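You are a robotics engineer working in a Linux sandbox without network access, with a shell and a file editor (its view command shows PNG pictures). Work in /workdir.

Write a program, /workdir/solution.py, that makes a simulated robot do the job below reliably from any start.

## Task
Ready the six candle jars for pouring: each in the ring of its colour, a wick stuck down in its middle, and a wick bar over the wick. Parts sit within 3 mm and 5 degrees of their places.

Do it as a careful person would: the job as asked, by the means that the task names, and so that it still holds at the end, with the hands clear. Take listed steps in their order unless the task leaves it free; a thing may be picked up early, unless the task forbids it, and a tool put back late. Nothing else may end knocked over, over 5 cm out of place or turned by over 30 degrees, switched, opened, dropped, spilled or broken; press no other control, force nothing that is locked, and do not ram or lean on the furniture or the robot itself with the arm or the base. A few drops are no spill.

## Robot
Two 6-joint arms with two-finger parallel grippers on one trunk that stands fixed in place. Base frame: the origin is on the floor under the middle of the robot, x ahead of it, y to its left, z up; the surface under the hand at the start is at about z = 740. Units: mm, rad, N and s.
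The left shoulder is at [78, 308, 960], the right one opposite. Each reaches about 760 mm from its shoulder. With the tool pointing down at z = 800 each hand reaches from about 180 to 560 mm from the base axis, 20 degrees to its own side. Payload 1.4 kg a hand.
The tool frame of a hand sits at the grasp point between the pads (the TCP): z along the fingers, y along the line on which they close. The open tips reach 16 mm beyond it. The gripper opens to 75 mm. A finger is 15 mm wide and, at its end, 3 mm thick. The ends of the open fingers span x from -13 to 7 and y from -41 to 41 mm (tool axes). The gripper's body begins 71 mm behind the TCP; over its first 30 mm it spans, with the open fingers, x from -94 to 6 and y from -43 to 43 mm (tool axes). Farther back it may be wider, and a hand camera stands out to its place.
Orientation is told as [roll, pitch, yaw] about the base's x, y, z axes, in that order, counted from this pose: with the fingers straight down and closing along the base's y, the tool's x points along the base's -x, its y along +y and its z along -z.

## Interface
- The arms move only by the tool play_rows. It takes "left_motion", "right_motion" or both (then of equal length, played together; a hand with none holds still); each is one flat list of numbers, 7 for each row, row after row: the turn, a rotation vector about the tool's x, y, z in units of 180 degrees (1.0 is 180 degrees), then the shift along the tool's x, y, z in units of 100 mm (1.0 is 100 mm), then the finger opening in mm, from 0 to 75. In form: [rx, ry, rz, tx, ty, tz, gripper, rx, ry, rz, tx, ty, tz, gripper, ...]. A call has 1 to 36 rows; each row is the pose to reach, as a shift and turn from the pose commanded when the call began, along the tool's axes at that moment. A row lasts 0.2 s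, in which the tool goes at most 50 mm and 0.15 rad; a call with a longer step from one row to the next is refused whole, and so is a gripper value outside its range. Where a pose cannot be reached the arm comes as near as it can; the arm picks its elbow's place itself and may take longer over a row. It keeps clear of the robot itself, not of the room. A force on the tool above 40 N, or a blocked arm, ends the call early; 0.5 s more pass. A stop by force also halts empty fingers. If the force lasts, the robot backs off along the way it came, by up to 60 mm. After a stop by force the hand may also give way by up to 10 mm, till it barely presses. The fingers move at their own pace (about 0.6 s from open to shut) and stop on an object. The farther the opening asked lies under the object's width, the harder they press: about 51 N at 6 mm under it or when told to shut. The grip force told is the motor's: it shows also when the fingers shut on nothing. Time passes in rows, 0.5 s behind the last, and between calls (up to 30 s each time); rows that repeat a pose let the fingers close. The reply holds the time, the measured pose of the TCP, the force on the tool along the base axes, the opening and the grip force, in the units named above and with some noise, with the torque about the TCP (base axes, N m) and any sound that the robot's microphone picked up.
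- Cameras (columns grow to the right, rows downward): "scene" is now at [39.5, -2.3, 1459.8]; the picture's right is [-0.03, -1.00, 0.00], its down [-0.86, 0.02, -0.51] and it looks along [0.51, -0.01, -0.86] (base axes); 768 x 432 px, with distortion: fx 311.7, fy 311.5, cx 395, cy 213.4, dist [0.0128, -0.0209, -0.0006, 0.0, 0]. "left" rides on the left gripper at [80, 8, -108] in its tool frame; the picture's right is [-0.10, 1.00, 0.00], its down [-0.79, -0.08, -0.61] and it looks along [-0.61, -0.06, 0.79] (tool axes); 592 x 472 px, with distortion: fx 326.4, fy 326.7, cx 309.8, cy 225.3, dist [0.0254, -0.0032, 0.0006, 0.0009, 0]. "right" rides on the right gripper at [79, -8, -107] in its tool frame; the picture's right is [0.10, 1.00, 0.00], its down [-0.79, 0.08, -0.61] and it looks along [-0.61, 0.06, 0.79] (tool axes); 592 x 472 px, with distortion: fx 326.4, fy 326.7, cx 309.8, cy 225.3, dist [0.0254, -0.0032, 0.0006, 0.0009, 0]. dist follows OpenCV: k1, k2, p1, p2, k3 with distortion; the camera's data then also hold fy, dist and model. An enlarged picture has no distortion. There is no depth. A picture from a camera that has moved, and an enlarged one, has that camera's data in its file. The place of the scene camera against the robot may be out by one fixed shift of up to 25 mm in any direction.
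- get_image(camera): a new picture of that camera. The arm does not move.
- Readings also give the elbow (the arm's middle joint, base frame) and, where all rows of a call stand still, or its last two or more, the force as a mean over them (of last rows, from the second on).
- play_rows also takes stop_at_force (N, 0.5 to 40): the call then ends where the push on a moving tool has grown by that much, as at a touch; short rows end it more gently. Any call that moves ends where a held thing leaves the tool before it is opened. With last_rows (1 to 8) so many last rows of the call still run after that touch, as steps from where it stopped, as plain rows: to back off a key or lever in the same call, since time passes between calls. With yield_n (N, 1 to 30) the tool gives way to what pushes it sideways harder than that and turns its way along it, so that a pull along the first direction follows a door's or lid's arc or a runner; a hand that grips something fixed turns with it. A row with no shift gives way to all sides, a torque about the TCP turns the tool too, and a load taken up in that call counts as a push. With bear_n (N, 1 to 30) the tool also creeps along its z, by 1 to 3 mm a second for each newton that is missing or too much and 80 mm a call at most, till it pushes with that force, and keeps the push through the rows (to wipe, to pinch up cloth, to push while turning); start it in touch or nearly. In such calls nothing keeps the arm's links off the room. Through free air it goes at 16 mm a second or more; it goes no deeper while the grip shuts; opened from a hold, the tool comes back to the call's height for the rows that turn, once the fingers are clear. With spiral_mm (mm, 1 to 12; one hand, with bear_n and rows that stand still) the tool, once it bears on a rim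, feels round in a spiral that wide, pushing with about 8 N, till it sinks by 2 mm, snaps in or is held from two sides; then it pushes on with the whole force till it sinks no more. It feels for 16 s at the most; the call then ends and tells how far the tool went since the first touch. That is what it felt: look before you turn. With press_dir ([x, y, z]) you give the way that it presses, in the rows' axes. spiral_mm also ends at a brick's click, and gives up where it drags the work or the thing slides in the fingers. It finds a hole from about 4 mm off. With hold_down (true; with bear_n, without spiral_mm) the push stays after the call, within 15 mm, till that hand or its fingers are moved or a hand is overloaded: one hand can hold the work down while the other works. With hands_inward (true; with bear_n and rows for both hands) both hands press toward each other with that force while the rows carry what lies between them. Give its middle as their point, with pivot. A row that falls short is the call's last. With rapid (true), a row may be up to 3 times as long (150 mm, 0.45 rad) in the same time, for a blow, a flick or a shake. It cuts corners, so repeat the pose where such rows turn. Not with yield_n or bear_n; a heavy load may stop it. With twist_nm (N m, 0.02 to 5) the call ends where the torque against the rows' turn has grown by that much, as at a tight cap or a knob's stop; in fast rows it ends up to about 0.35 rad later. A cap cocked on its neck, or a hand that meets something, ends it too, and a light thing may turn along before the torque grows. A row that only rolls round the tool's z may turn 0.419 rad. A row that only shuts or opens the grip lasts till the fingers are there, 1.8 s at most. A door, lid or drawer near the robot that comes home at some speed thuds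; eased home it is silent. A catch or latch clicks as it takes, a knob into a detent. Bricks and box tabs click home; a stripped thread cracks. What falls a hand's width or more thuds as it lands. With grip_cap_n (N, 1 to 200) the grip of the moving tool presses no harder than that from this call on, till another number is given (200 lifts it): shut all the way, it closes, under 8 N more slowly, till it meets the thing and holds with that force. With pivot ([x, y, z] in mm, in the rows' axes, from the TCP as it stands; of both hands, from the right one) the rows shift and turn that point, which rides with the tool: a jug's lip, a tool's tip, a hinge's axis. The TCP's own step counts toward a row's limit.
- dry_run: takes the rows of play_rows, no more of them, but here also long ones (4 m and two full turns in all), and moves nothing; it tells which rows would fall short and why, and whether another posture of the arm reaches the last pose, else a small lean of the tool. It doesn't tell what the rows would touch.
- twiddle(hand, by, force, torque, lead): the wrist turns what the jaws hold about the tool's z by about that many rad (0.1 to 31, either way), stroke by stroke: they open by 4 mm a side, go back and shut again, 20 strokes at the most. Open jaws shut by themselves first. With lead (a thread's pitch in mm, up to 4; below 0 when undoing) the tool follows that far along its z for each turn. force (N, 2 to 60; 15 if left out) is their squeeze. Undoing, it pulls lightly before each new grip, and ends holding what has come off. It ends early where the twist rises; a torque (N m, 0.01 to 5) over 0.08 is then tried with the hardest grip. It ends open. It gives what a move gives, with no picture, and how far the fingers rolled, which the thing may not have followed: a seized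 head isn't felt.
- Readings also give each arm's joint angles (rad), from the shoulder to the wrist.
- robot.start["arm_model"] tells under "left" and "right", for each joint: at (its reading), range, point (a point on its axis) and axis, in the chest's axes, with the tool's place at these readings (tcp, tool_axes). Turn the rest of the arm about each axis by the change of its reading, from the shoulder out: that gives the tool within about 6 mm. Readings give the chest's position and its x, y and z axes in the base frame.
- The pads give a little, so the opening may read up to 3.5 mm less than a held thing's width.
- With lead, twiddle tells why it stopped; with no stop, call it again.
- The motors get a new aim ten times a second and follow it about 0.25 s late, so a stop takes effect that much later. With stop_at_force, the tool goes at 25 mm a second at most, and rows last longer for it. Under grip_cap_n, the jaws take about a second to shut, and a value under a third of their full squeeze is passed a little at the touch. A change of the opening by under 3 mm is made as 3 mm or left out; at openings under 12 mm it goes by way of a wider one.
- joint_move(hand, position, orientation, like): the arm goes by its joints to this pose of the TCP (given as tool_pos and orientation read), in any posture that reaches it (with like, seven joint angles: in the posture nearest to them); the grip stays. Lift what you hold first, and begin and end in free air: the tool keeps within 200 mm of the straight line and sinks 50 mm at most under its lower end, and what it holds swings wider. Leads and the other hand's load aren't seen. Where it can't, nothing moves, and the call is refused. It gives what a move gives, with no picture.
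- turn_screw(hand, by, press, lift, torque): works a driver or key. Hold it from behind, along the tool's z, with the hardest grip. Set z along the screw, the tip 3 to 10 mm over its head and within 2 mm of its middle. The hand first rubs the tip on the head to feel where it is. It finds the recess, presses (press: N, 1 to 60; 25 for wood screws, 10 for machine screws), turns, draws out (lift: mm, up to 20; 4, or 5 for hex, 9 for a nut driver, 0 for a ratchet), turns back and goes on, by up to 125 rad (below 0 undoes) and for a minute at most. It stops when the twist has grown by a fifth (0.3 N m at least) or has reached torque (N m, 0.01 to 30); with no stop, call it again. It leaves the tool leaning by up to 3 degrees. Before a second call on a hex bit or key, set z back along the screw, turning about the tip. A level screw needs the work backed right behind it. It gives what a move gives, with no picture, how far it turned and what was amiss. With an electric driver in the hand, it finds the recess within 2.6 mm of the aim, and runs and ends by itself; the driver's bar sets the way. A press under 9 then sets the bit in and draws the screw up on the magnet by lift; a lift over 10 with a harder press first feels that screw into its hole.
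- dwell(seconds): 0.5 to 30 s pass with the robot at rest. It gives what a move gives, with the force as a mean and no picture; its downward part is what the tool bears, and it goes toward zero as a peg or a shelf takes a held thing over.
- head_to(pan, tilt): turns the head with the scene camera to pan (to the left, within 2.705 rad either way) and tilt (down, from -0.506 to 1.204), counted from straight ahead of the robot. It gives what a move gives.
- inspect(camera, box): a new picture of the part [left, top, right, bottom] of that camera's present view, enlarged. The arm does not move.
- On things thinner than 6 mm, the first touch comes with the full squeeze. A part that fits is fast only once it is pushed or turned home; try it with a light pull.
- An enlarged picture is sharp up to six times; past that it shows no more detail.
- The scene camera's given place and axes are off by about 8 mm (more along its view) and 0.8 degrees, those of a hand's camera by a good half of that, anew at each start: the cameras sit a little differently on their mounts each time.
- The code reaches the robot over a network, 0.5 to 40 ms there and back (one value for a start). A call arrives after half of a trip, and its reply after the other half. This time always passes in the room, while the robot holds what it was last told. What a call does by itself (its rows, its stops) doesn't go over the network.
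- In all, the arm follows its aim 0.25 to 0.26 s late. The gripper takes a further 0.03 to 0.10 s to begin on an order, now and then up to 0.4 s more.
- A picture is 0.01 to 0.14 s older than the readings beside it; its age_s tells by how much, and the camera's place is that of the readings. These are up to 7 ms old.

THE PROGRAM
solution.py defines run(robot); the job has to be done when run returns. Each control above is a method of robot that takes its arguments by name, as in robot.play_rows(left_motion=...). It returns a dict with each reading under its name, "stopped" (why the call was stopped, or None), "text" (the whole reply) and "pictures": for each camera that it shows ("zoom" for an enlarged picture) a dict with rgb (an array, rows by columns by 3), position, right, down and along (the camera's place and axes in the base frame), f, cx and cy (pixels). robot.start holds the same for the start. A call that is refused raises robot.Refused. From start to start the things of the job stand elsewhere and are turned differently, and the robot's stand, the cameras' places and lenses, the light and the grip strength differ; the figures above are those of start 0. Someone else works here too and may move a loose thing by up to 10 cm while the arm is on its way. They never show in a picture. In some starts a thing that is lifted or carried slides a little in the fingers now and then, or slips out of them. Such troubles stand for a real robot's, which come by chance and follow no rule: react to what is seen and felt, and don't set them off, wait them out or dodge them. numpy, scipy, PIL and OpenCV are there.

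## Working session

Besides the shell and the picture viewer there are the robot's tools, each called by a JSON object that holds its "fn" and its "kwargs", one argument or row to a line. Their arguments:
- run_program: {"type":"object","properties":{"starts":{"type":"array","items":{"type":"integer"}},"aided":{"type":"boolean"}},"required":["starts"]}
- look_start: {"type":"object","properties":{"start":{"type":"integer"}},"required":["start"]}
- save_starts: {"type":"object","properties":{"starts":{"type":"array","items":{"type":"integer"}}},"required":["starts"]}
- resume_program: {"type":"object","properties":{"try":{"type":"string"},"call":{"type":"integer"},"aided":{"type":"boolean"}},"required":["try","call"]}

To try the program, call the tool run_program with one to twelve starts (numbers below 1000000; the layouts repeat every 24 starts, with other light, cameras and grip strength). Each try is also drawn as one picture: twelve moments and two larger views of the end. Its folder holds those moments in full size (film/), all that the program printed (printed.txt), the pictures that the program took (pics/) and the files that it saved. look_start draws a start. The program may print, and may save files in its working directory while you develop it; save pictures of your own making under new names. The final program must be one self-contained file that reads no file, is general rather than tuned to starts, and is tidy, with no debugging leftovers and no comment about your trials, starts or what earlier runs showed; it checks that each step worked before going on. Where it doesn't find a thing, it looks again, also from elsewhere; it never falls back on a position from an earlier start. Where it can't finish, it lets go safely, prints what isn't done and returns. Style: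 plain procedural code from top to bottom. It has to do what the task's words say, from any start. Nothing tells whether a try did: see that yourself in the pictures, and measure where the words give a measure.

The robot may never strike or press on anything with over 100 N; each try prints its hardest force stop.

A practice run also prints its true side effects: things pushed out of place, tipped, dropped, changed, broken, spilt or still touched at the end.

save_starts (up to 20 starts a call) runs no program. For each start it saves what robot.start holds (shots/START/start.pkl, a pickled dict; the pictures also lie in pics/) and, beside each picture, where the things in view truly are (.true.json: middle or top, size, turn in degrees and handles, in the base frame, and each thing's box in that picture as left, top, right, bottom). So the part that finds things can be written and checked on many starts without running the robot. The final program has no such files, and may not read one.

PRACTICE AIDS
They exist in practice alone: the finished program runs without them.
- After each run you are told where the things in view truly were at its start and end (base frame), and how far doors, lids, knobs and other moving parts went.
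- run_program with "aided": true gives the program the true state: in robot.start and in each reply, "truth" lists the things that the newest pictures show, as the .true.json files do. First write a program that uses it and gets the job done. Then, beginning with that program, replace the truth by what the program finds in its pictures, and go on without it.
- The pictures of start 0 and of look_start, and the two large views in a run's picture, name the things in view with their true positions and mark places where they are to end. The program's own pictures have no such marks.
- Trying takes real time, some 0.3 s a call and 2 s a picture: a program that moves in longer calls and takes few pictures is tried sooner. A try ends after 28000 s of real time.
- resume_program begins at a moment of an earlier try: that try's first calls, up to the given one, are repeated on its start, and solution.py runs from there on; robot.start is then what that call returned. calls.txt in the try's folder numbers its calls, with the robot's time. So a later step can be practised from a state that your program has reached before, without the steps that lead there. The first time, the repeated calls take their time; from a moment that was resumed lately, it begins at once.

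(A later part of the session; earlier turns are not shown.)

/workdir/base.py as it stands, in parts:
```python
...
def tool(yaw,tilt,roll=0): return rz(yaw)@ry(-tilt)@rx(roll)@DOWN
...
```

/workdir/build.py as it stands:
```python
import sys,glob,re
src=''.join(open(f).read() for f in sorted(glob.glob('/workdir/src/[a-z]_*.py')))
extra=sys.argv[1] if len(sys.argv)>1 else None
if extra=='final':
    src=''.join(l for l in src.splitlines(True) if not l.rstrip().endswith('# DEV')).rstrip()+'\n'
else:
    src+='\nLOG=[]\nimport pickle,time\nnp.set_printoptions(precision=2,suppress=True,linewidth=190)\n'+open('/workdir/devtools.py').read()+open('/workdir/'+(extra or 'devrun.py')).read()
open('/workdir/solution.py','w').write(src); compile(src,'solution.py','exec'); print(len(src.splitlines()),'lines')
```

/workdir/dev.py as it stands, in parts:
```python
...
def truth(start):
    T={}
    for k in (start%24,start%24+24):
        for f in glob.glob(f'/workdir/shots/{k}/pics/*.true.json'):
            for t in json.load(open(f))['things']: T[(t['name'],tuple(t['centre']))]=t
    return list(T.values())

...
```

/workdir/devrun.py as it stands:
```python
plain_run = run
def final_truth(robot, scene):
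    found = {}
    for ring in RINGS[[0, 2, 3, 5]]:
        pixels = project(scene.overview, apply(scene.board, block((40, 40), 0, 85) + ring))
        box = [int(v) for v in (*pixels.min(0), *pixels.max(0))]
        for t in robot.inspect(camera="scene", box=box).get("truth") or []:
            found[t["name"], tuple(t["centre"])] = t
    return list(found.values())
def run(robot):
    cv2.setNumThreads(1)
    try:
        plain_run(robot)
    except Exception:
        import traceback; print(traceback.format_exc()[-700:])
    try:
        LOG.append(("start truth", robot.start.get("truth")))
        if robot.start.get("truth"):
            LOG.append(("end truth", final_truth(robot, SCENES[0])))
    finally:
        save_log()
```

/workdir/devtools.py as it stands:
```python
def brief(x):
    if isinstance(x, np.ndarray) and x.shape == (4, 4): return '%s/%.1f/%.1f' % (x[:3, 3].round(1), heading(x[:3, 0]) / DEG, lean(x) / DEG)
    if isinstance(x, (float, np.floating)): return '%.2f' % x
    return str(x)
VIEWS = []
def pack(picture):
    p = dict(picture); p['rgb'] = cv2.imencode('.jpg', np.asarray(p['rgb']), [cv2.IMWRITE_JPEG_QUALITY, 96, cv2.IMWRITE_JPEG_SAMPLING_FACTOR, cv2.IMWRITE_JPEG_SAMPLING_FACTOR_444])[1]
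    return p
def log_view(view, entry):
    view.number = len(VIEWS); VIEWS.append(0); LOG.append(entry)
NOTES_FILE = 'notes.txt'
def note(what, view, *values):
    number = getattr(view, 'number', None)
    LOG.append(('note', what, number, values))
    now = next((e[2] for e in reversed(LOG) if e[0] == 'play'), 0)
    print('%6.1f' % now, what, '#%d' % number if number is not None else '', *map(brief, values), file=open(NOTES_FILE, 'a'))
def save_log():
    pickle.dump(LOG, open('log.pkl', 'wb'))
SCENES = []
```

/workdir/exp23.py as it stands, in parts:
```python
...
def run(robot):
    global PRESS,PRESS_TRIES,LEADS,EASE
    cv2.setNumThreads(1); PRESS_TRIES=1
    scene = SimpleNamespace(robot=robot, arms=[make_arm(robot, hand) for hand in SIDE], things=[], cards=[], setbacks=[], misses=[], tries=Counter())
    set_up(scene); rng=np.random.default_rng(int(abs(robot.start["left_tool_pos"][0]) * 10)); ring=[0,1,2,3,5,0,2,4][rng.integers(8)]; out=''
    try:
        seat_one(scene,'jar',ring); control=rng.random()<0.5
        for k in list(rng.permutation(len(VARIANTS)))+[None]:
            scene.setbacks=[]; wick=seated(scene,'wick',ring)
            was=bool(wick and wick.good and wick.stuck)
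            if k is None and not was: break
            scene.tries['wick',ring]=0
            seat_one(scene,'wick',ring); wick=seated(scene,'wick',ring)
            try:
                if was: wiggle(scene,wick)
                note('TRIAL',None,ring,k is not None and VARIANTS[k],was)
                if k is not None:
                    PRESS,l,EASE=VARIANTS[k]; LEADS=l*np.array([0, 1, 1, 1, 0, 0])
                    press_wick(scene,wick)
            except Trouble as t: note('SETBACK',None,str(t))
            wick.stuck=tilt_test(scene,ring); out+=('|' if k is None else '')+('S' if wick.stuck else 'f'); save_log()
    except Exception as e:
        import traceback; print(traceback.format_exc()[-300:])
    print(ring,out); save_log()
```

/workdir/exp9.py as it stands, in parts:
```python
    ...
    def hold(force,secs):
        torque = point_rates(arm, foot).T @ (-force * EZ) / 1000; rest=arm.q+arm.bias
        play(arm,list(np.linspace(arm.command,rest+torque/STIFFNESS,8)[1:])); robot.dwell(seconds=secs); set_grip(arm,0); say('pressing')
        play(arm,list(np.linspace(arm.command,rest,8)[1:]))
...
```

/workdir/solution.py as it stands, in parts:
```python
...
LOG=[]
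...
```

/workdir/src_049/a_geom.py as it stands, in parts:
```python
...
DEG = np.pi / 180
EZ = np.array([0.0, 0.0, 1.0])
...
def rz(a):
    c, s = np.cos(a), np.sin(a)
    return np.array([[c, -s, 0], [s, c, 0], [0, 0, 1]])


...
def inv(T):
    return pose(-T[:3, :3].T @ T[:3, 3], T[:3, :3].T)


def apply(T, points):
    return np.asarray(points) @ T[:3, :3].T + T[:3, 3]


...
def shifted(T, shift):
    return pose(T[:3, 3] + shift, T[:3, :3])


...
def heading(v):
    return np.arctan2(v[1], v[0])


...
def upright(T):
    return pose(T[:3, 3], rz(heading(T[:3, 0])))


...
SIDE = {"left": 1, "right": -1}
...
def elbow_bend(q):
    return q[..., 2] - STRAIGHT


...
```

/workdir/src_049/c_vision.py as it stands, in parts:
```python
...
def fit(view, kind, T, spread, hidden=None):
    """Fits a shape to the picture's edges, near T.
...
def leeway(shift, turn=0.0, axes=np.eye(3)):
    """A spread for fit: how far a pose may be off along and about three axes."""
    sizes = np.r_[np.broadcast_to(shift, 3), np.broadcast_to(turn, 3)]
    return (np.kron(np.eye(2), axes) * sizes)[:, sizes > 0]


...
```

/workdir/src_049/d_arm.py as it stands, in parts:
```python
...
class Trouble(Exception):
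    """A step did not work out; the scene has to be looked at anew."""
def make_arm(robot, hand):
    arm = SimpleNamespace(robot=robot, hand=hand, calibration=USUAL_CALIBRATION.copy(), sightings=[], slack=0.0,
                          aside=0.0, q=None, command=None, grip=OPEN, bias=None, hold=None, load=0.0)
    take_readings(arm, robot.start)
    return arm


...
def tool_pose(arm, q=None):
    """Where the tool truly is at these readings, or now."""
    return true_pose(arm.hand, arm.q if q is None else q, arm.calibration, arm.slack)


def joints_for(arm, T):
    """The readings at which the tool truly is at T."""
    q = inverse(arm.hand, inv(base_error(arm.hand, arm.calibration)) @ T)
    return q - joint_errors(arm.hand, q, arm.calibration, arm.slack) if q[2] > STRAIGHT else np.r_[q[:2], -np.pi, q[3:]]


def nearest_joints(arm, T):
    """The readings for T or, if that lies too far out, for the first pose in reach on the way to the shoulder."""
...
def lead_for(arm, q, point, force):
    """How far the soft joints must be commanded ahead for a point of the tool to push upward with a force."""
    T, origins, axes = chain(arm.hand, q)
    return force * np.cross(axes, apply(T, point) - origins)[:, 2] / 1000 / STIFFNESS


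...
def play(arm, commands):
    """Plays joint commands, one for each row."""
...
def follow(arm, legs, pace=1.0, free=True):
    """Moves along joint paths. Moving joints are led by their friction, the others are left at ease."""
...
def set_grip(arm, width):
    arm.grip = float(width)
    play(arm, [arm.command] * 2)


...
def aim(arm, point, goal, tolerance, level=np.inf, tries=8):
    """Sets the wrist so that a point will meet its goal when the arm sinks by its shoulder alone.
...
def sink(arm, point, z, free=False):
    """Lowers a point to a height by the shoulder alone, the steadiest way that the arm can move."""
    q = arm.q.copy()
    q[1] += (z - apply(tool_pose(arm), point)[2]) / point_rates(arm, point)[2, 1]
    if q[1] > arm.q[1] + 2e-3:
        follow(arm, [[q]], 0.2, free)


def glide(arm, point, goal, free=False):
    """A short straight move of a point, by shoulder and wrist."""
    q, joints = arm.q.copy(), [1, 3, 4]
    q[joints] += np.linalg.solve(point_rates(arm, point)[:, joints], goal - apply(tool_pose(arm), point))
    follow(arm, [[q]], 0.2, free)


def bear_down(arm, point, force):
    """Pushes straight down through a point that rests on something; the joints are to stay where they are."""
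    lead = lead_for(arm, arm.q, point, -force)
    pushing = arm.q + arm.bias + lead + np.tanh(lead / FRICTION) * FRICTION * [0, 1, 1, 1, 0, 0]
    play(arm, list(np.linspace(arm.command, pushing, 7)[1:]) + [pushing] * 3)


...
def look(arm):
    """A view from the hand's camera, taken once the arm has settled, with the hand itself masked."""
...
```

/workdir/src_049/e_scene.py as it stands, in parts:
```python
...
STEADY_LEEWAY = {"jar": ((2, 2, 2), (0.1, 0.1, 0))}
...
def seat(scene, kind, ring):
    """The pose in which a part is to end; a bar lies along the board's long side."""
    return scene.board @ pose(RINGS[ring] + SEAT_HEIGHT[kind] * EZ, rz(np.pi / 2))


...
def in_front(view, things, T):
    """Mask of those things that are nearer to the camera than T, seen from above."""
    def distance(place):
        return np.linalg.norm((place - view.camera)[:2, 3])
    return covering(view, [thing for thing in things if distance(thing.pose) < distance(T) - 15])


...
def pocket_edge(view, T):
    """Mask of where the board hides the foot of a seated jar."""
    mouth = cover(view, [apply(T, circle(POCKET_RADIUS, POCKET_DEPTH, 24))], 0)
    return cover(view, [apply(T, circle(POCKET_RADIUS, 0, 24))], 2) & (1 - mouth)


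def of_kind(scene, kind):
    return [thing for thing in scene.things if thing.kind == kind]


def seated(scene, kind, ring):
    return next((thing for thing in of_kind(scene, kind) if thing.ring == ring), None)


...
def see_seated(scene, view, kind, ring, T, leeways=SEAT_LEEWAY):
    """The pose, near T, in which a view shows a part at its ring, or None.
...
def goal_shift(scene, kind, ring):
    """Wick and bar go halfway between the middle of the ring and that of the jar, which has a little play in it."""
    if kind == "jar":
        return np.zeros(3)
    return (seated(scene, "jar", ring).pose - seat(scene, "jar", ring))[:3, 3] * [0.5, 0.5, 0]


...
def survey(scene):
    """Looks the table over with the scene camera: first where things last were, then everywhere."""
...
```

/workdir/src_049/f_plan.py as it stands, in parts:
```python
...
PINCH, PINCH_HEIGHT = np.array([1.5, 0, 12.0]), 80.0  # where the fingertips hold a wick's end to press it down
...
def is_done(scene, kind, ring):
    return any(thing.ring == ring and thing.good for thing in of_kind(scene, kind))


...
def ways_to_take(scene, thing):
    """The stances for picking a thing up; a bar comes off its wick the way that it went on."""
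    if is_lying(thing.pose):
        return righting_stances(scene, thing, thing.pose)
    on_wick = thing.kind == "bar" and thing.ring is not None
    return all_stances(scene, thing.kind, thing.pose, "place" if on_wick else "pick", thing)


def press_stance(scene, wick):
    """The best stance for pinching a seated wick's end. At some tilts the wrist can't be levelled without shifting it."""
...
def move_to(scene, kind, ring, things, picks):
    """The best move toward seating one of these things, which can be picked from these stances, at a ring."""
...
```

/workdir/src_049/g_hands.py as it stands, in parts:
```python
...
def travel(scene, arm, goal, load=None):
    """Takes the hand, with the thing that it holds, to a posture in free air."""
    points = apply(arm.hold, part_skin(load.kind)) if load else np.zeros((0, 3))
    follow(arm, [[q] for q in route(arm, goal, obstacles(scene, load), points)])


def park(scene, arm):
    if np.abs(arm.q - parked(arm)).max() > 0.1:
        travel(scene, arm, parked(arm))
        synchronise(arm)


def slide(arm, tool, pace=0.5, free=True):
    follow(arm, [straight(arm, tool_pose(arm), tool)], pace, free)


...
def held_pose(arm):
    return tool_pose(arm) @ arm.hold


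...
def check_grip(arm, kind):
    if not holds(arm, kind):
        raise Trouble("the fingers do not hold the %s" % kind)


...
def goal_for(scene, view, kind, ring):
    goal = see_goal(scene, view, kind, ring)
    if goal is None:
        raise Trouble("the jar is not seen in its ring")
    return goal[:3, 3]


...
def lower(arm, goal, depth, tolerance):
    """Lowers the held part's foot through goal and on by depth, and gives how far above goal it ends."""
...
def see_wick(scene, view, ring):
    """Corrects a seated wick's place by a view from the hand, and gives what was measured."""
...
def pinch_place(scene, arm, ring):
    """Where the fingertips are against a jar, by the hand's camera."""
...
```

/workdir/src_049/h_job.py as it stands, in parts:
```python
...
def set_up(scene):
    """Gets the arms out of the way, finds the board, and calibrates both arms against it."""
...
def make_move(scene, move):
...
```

```bash
cd /workdir && cat dev.py; cat exp21.py; grep -n "" runs/050_start7/calls.txt | sed -n '1,3p;150,215p' | cut -c1-110
```

```text
import glob,json,pickle,time,sys,os
def source(): return ''.join(open(f).read() for f in sorted(glob.glob('/workdir/src/[a-z]_*.py')))
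exec(compile(source(),'sol','exec'))
np.set_printoptions(precision=2,suppress=True,linewidth=190)
def loadpic(path):
    p=json.load(open(path+'.json')); p['rgb']=cv2.imread(path+'.png')[:,:,::-1].copy(); return p
def draw(view,items,scale=2,crop=None,raw=None):
    im=(view.rgb if raw is None else raw).clip(0,255).astype(np.uint8)[:,:,::-1].copy()
    im[view.masked>0]=im[view.masked>0]//2+np.uint8([60,0,0])
    im=cv2.resize(im,None,fx=scale,fy=scale,interpolation=cv2.INTER_CUBIC); allp=[]
    for it in items:
        kind,T=it[:2]; hid=view.masked if len(it)<3 or it[2] is None else view.masked|it[2]
        l,t=visible_outline(view,kind,T,hid)
        if not len(l): continue
        px,n=image_outline(view,apply(T,l),t@T[:3,:3].T); o=edge_offsets(view,px,n,1.5); allp.append(px)
        for p,k in zip((px+.5)*scale-.5,o): cv2.circle(im,tuple(int(v*16) for v in p),20,(0,255,0) if abs(k)<1 else (0,0,255),-1,cv2.LINE_AA,4)
    if crop and allp:
        a=np.vstack(allp); lo=np.maximum(0,(a.min(0)-crop)*scale).astype(int); hi=((a.max(0)+crop)*scale).astype(int); im=im[lo[1]:hi[1],lo[0]:hi[0]]
    return im
def sheet(ims,out,cols,w,h=None):
    h=h or int(w*.8); cells=[]
    for im in ims:
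        lab=None
        if isinstance(im,tuple): im,lab=im
        s=min(w/im.shape[1],h/im.shape[0]); m=cv2.resize(im,None,fx=s,fy=s,interpolation=cv2.INTER_AREA)[:h,:w]
        c=np.zeros((h,w,3),np.uint8); c[:m.shape[0],:m.shape[1]]=m
        if lab: cv2.putText(c,lab,(3,14),0,.5,(0,0,0),3); cv2.putText(c,lab,(3,14),0,.5,(0,255,255),1)
        cells.append(c)
    while len(cells)%cols: cells.append(np.zeros((h,w,3),np.uint8))
    cv2.imwrite(out,np.vstack([np.hstack(cells[i:i+cols]) for i in range(0,len(cells),cols)]))
LOG=[]
def truth(start):
    T={}
    for k in (start%24,start%24+24):
        for f in glob.glob(f'/workdir/shots/{k}/pics/*.true.json'):
            for t in json.load(open(f))['things']: T[(t['name'],tuple(t['centre']))]=t
    return list(T.values())

exec(open('/workdir/devtools.py').read())
NOTES_FILE='/dev/null'
def load(run):
    return pickle.load(open(glob.glob(f'/workdir/runs/{run}*/log.pkl' if not os.path.exists(f'/workdir/runs/{run}') else f'/workdir/runs/{run}/log.pkl')[0],'rb'))
def unpack(p):
    return dict(p,rgb=cv2.imdecode(p['rgb'],1))
def views_of(L): return [e for e in L if e[0] in ('look','scene')]
def get_view(e):
    if e[0]=='scene':
        p=unpack(e[1]); v=make_view(p); v.camera=e[2]
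    else:
        p=unpack(e[2]); v=make_view(p); v.camera,v.tool=e[4],e[5]; v.masked=cover(v,[apply(v.tool,x) for x in hand_pieces(e[1],e[6])[:3]])
    v.raw=p['rgb']; return v
def pictures(L,ids,crop=None,scale=2,marks=True):
    V=views_of(L); ims=[]
    for i in ids:
        v=get_view(V[i]); items=[(e[3][0],e[3][2]) for e in L if e[0]=='note' and e[2]==i and len(e[3])>2 and np.shape(e[3][2])==(4,4) and isinstance(e[3][0],str)]
        if not marks: v.masked[:]=0; items=[]
        im=draw(v,items,scale,crop,raw=v.raw); ims.append((im[::-1,::-1] if V[i][0]=='look' else im,str(i)))
    return ims
def show(run,ids,cols=3,w=520,h=None,crop=None,out='v/a.png',**k):
    sheet(pictures(load(run),ids,crop,**k),out,cols,w,h)

def things_at(L,t):
    now=0; best=None
    for e in L:
        if e[0]=='play': now=e[2]
        if e[0]=='things' and now<=t+0.5: best=e
    return pickle.loads(best[1])
def scene_at(L,t):
    th,board,cards,poster,cals=things_at(L,t)
    arms=[SimpleNamespace(hand=h,calibration=c,slack=0.0,q=None,grip=75.0,hold=None) for h,c in zip(SIDE,cals)]
    for a in arms: a.q=parked(a)
    return SimpleNamespace(things=th,board=board,cards=cards,poster=poster,arms=arms,setbacks=[],misses=[],tries=Counter())
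def list_things(L,t,kind=None):
    for x in things_at(L,t)[0]:
        if kind in (None,x.kind): print(x.kind,brief(x.pose),x.ring,x.good,'m%.1f s%.2f'%(x.merit,getattr(x,'support',0)))
def truth_track(L,name,near,r=150):
    now=0; last=None
    for e in L:
        if e[0]=='play': now=e[2]
        if e[0]=='look' and e[7]:
            for t in e[7]:
                if name in t['name'] and t.get('tilt',0)>3: print(now,t['centre'],t['tilt'])
def first_scene(k):
    s=scene_at([('things',pickle.load(open('/workdir/firsts.pkl','rb'))[k])],1e9); s.poster=[list(s.poster[0])]; s.poster[0][0]=s.board[0,3]+305; s.poster[0][4]=220; return s
def fill(s,kinds=KINDS[:2]):
    s.things=[t for t in s.things if t.kind not in kinds]
    for kind in kinds:
        for r in range(6):
            t=make_thing(kind,seat(s,kind,r),r); t.good=True; s.things.append(t)
def state(arm):
    tr=[e for e in LOG if e[0]=='play'][-1][8].get('truth') or []
    return [(t['name'][-4:],t['centre'],t['tilt']) for t in tr if np.linalg.norm(np.array(t['centre'][:2])-[475,90])<30 and 'wick' in t['name']]
def last():
    import re; tx=[e for e in LOG if e[0]=='play'][-1][8]['text']; return re.findall(r'right_grasp_force: (\S+)',tx),[l for l in tx.splitlines() if ':' not in l[:28]][:3]
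def run(robot):
    scene=resumed(robot); arm=scene.arms[1]
    arm.hold=inv(tool_pose(arm))@pose(tool_pose(arm)[:3,3]-69*EZ); foot=arm.hold[:3,3]
    print('start',arm.width,arm.force,np.arccos(-tool_pose(arm)[2,2])/DEG)
    top=shifted(tool_pose(arm),10*EZ)
    for cap in (2,3,5,8):
        set_grip(arm,14); slide(arm,top,0.3)
        arm.grip=0.0; play(arm,[arm.command]*6,grip_cap_n=cap); print('cap',cap,'width',arm.width,arm.force,last())
        z0=tool_pose(arm)[:3,3]; base=arm.command.copy()
        for k in range(1,6):
            play(arm,list(np.linspace(arm.command,base+lead_for(arm,arm.q,foot,-2.5*k),4)[1:])+[base+lead_for(arm,arm.q,foot,-2.5*k)]*2)
            print('  ',k*2.5,(tool_pose(arm)[:3,3]-z0).round(1),arm.force,arm.width,last()[0],state(arm))
            if tool_pose(arm)[2,3]<z0[2]-10: break
        arm.grip=14.0; play(arm,[arm.q+arm.bias]*2)
    save_log()
1:1 0.8 s joint_move
2:2 3.3 s play_rows
3:3 4.0 s joint_move
150:150 169.9 s play_rows
151:151 172.2 s play_rows
152:152 173.2 s dwell
153:153 173.2 s get_image
154:154 177.9 s play_rows
155:155 178.6 s joint_move
156:156 182.6 s play_rows
157:157 183.9 s play_rows
158:158 184.9 s dwell
159:159 184.9 s get_image
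160:160 186.1 s play_rows
161:161 186.9 s play_rows
162:162 188.0 s play_rows
163:163 188.9 s play_rows
164:164 190.0 s play_rows
165:165 191.1 s dwell
166:166 191.1 s get_image
167:167 193.5 s play_rows
168:168 194.5 s dwell
169:169 194.5 s get_image
170:170 197.2 s play_rows
171:171 198.2 s dwell
172:172 198.2 s get_image
173:173 199.9 s play_rows
174:174 200.8 s play_rows
175:175 201.8 s dwell
176:176 201.8 s get_image
177:177 204.3 s play_rows
178:178 205.3 s dwell
179:179 205.3 s get_image
180:180 208.0 s play_rows
181:181 209.0 s dwell
182:182 209.0 s get_image
183:183 210.6 s play_rows
184:184 211.5 s play_rows
185:185 212.7 s play_rows
186:186 213.8 s play_rows
187:187 214.8 s dwell
188:188 214.8 s get_image
189:189 216.1 s play_rows
190:190 216.8 s play_rows
191:191 217.5 s play_rows
192:192 218.4 s play_rows
193:193 219.3 s play_rows
194:194 220.5 s play_rows
195:195 221.5 s dwell
196:196 221.5 s get_image
197:197 223.9 s play_rows
198:198 224.9 s dwell
199:199 224.9 s get_image
200:200 227.7 s play_rows
201:201 228.7 s dwell
202:202 228.7 s get_image
203:203 230.4 s play_rows
204:204 231.3 s play_rows
205:205 232.3 s dwell
206:206 232.3 s get_image
207:207 234.8 s play_rows
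208:208 235.8 s dwell
209:209 235.8 s get_image
210:210 238.4 s play_rows
211:211 239.4 s dwell
212:212 239.4 s get_image
213:213 241.1 s play_rows
214:214 242.0 s play_rows
215:215 243.5 s play_rows
```

```bash
cd /workdir && cat > exp26.py <<'E'
def parkall(scene):
    for arm in scene.arms: park(scene, arm)
def seat_one(scene,kind,ring):
    for _ in range(4):
        if is_done(scene,kind,ring): return
        parkall(scene)
        if not seated(scene,kind,ring): survey(scene)
        things = [t for t in of_kind(scene, kind) if not t.good]
        if seated(scene,kind,ring): things=[seated(scene,kind,ring)]
        make_move(scene, move_to(scene, kind, ring, things, [ways_to_take(scene, t) for t in things]))
def seen_truth(scene, ring):
    e=[e for e in LOG if e[0]=='look'][-1]; at=seat(scene,'jar',ring)[:2,3]
    d={t['name'][-4:].strip():t for t in e[7] or [] if np.linalg.norm(t['centre'][:2]-at)<50 and t['centre'][2]>775}
    if not('jar' in d and 'wick' in d): return np.full(8,np.nan)
    return np.r_[d['jar']['centre'][:2]-at, d['jar']['centre'][2]-782, d['jar']['tilt'], np.subtract(d['wick']['centre'],d['jar']['centre'])-[0,0,20], d['wick']['tilt']]
def pinch_wick(scene, wick, stance):
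    arm, point = stance.arm, PINCH + [0, stance.arm.aside, 0]
    slide(arm, shifted(stance.tool, 10 * EZ))
    seen = see_wick(scene, look(arm), wick.ring)
    seen.truth = seen_truth(scene, wick.ring)
    note('STAND', None, seen.truth, (seen.shown - seen.goal)[:3, 3] - goal_shift(scene, 'wick', wick.ring), heading(-stance.tool[:3, 0]))
    end = apply(seen.shown, PINCH_HEIGHT * EZ)
    aim(arm, point, end, 0.45, 0.2 * DEG)
    sink(arm, point, end[2])
    play(arm, [arm.q + arm.bias] * 2)
    seen.off = (apply(tool_pose(arm), point) - end) @ rz(heading(-stance.tool[:3, 0])); seen.roll = tool_pose(arm)[2, 1] / DEG
    return seen
def shut(arm):
    set_grip(arm, 0); check_grip(arm, "wick")
def jar_seen(scene, view, ring):
    jar = see_seated(scene, view, "jar", ring, seated(scene, "jar", ring).pose, STEADY_LEEWAY)
    if jar is None: raise Trouble("the jar is not seen in its ring")
    return jar
def press2(scene, wick, stance, F):
    arm = stance.arm; seen = pinch_wick(scene, wick, stance)
    start = pinch_place(scene, arm, wick.ring); shut(arm); q1 = arm.q.copy()
    bear_down(arm, PINCH - PINCH_HEIGHT * tool_pose(arm)[2, :3], F)
    drift, felt = pinch_place(scene, arm, wick.ring) - start, arm.force[2]; q2 = arm.q.copy()
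    drift = upright(seated(scene, "jar", wick.ring).pose)[:3, :3] @ drift
    arm.grip = stance.opening
    play(arm, np.linspace(arm.command, arm.q + arm.bias, 2 + int(np.abs(arm.command - arm.q).max() / 0.08) + 1)[1:])
    wick.pose = shifted(wick.pose, drift * [1, 1, 0])
    note('PRESS2', None, F, felt, drift @ rz(heading(-stance.tool[:3, 0])), seen.off, seen.roll, (q2 - q1) * 1e3)
def raise_a_bit(arm, how):
    z0, steps = apply(tool_pose(arm), PINCH)[2], []
    for lead in np.arange(0.016, 0.06, 0.004):
        rest = arm.q + arm.bias + lead_for(arm, arm.q, PINCH, 0.5); up = rest - [0, lead, 0, 0, 0, 0]
        play(arm, [up, rest] if how == 'pulse' else [up, up, rest] if how == 'long' else [up])
        steps.append(apply(tool_pose(arm), PINCH)[2] - z0)
        if steps[-1] > 1.3: break
    return np.array(steps)
def pull2(scene, wick, stance, how, wiggle=False):
    arm, ring = stance.arm, wick.ring; seen = pinch_wick(scene, wick, stance); shut(arm)
    arm.hold = inv(tool_pose(arm)) @ seen.shown; arm.hold[1, 3] += arm.aside - apply(arm.hold, PINCH_HEIGHT * EZ)[1]
    if wiggle:
        q = arm.q.copy()
        for turn in (0.022, 0.0): follow(arm, [[q + [0, 0, 0, 0, turn, 0]]], 0.3, False)
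    a = look(arm); jar = jar_seen(scene, a, ring); t0 = seen_truth(scene, ring)
    steps = raise_a_bit(arm, how)
    b = look(arm); hidden = in_front(b, scene.things, jar) | pocket_edge(b, jar)
    stays, comes = (fit(b, "jar", T, leeway(0.2), hidden) for T in (jar, b.tool @ inv(a.tool) @ jar))
    moved = (apply(b.tool, PINCH) - apply(a.tool, PINCH)) @ rz(heading(-stance.tool[:3, 0]))
    ok = comes.support > stays.support
    note('PULL2', b, ok, wiggle, how, stays.support, comes.support, steps, moved, seen.off, seen.roll, t0, seen_truth(scene, ring))
    if not ok:
        goal = seen.goal[:3, 3].copy(); tr = seen.truth[4:6] + (seen.truth[:2] * 0)
        est = (seen.shown - seen.goal)[:2, 3]
        if np.linalg.norm(tr - est) > 1.8: goal[:2] -= tr - est; note('HELPED', None, tr, est)
        else: tr = est
        for _ in range(3):
            glide(arm, arm.hold[:3, 3], goal + 7 * EZ); lower(arm, goal, 1.0, 0.5)
            if np.linalg.norm(held_pose(arm)[:2, 3] - goal[:2]) < 1.0: break
        wick.pose = shifted(seat(scene, 'wick', ring), goal_shift(scene, 'wick', ring) + (held_pose(arm)[:3, 3] - goal) * [1, 1, 0])
    set_grip(arm, stance.opening); arm.hold = None
    return ok
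def run(robot):
    cv2.setNumThreads(1)
    scene = SimpleNamespace(robot=robot, arms=[make_arm(robot, hand) for hand in SIDE], things=[], cards=[], setbacks=[], misses=[], tries=Counter())
    set_up(scene); rng=np.random.default_rng(int(abs(robot.start["left_tool_pos"][0]) * 10)); ring=[0,1,2,3,5,0,2,4][rng.integers(8)]; out=''
    try:
        seat_one(scene,'jar',ring); seat_one(scene,'wick',ring); wick=seated(scene,'wick',ring); parkall(scene)
        LOG.append(("things", pickle.dumps([scene.things, scene.board, scene.cards, scene.poster, [a.calibration for a in scene.arms]])))
        stance=press_stance(scene,wick); arm=stance.arm; arm.grip=stance.opening
        note('STANCE',None,ring,np.arccos(-stance.tool[2,2])/DEG,elbow_bend(joints_for(arm,stance.tool))/DEG)
        travel(scene, arm, nearest_joints(arm, shifted(stance.tool, stance.lift * EZ)))
        for F in rng.permutation([5,8,8,11,11]):
            how=['pulse','long','ramp'][rng.integers(3)]
            try:
                press2(scene,wick,stance,F); out+=' %d'%F
                for k in range(5):
                    ok=pull2(scene,wick,stance,how,k>=2); out+=('w' if k>=2 else '')+'-+'[int(ok)]
                    if not ok: break
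            except Trouble as t:
                note('SETBACK',None,str(t)); out+='!'; set_grip(arm,stance.opening)
            save_log()
    except Exception as e:
        import traceback; print(traceback.format_exc()[-400:])
    print(ring,out); save_log()
E
python3 build.py exp26.py
```

```text
2198 lines
```

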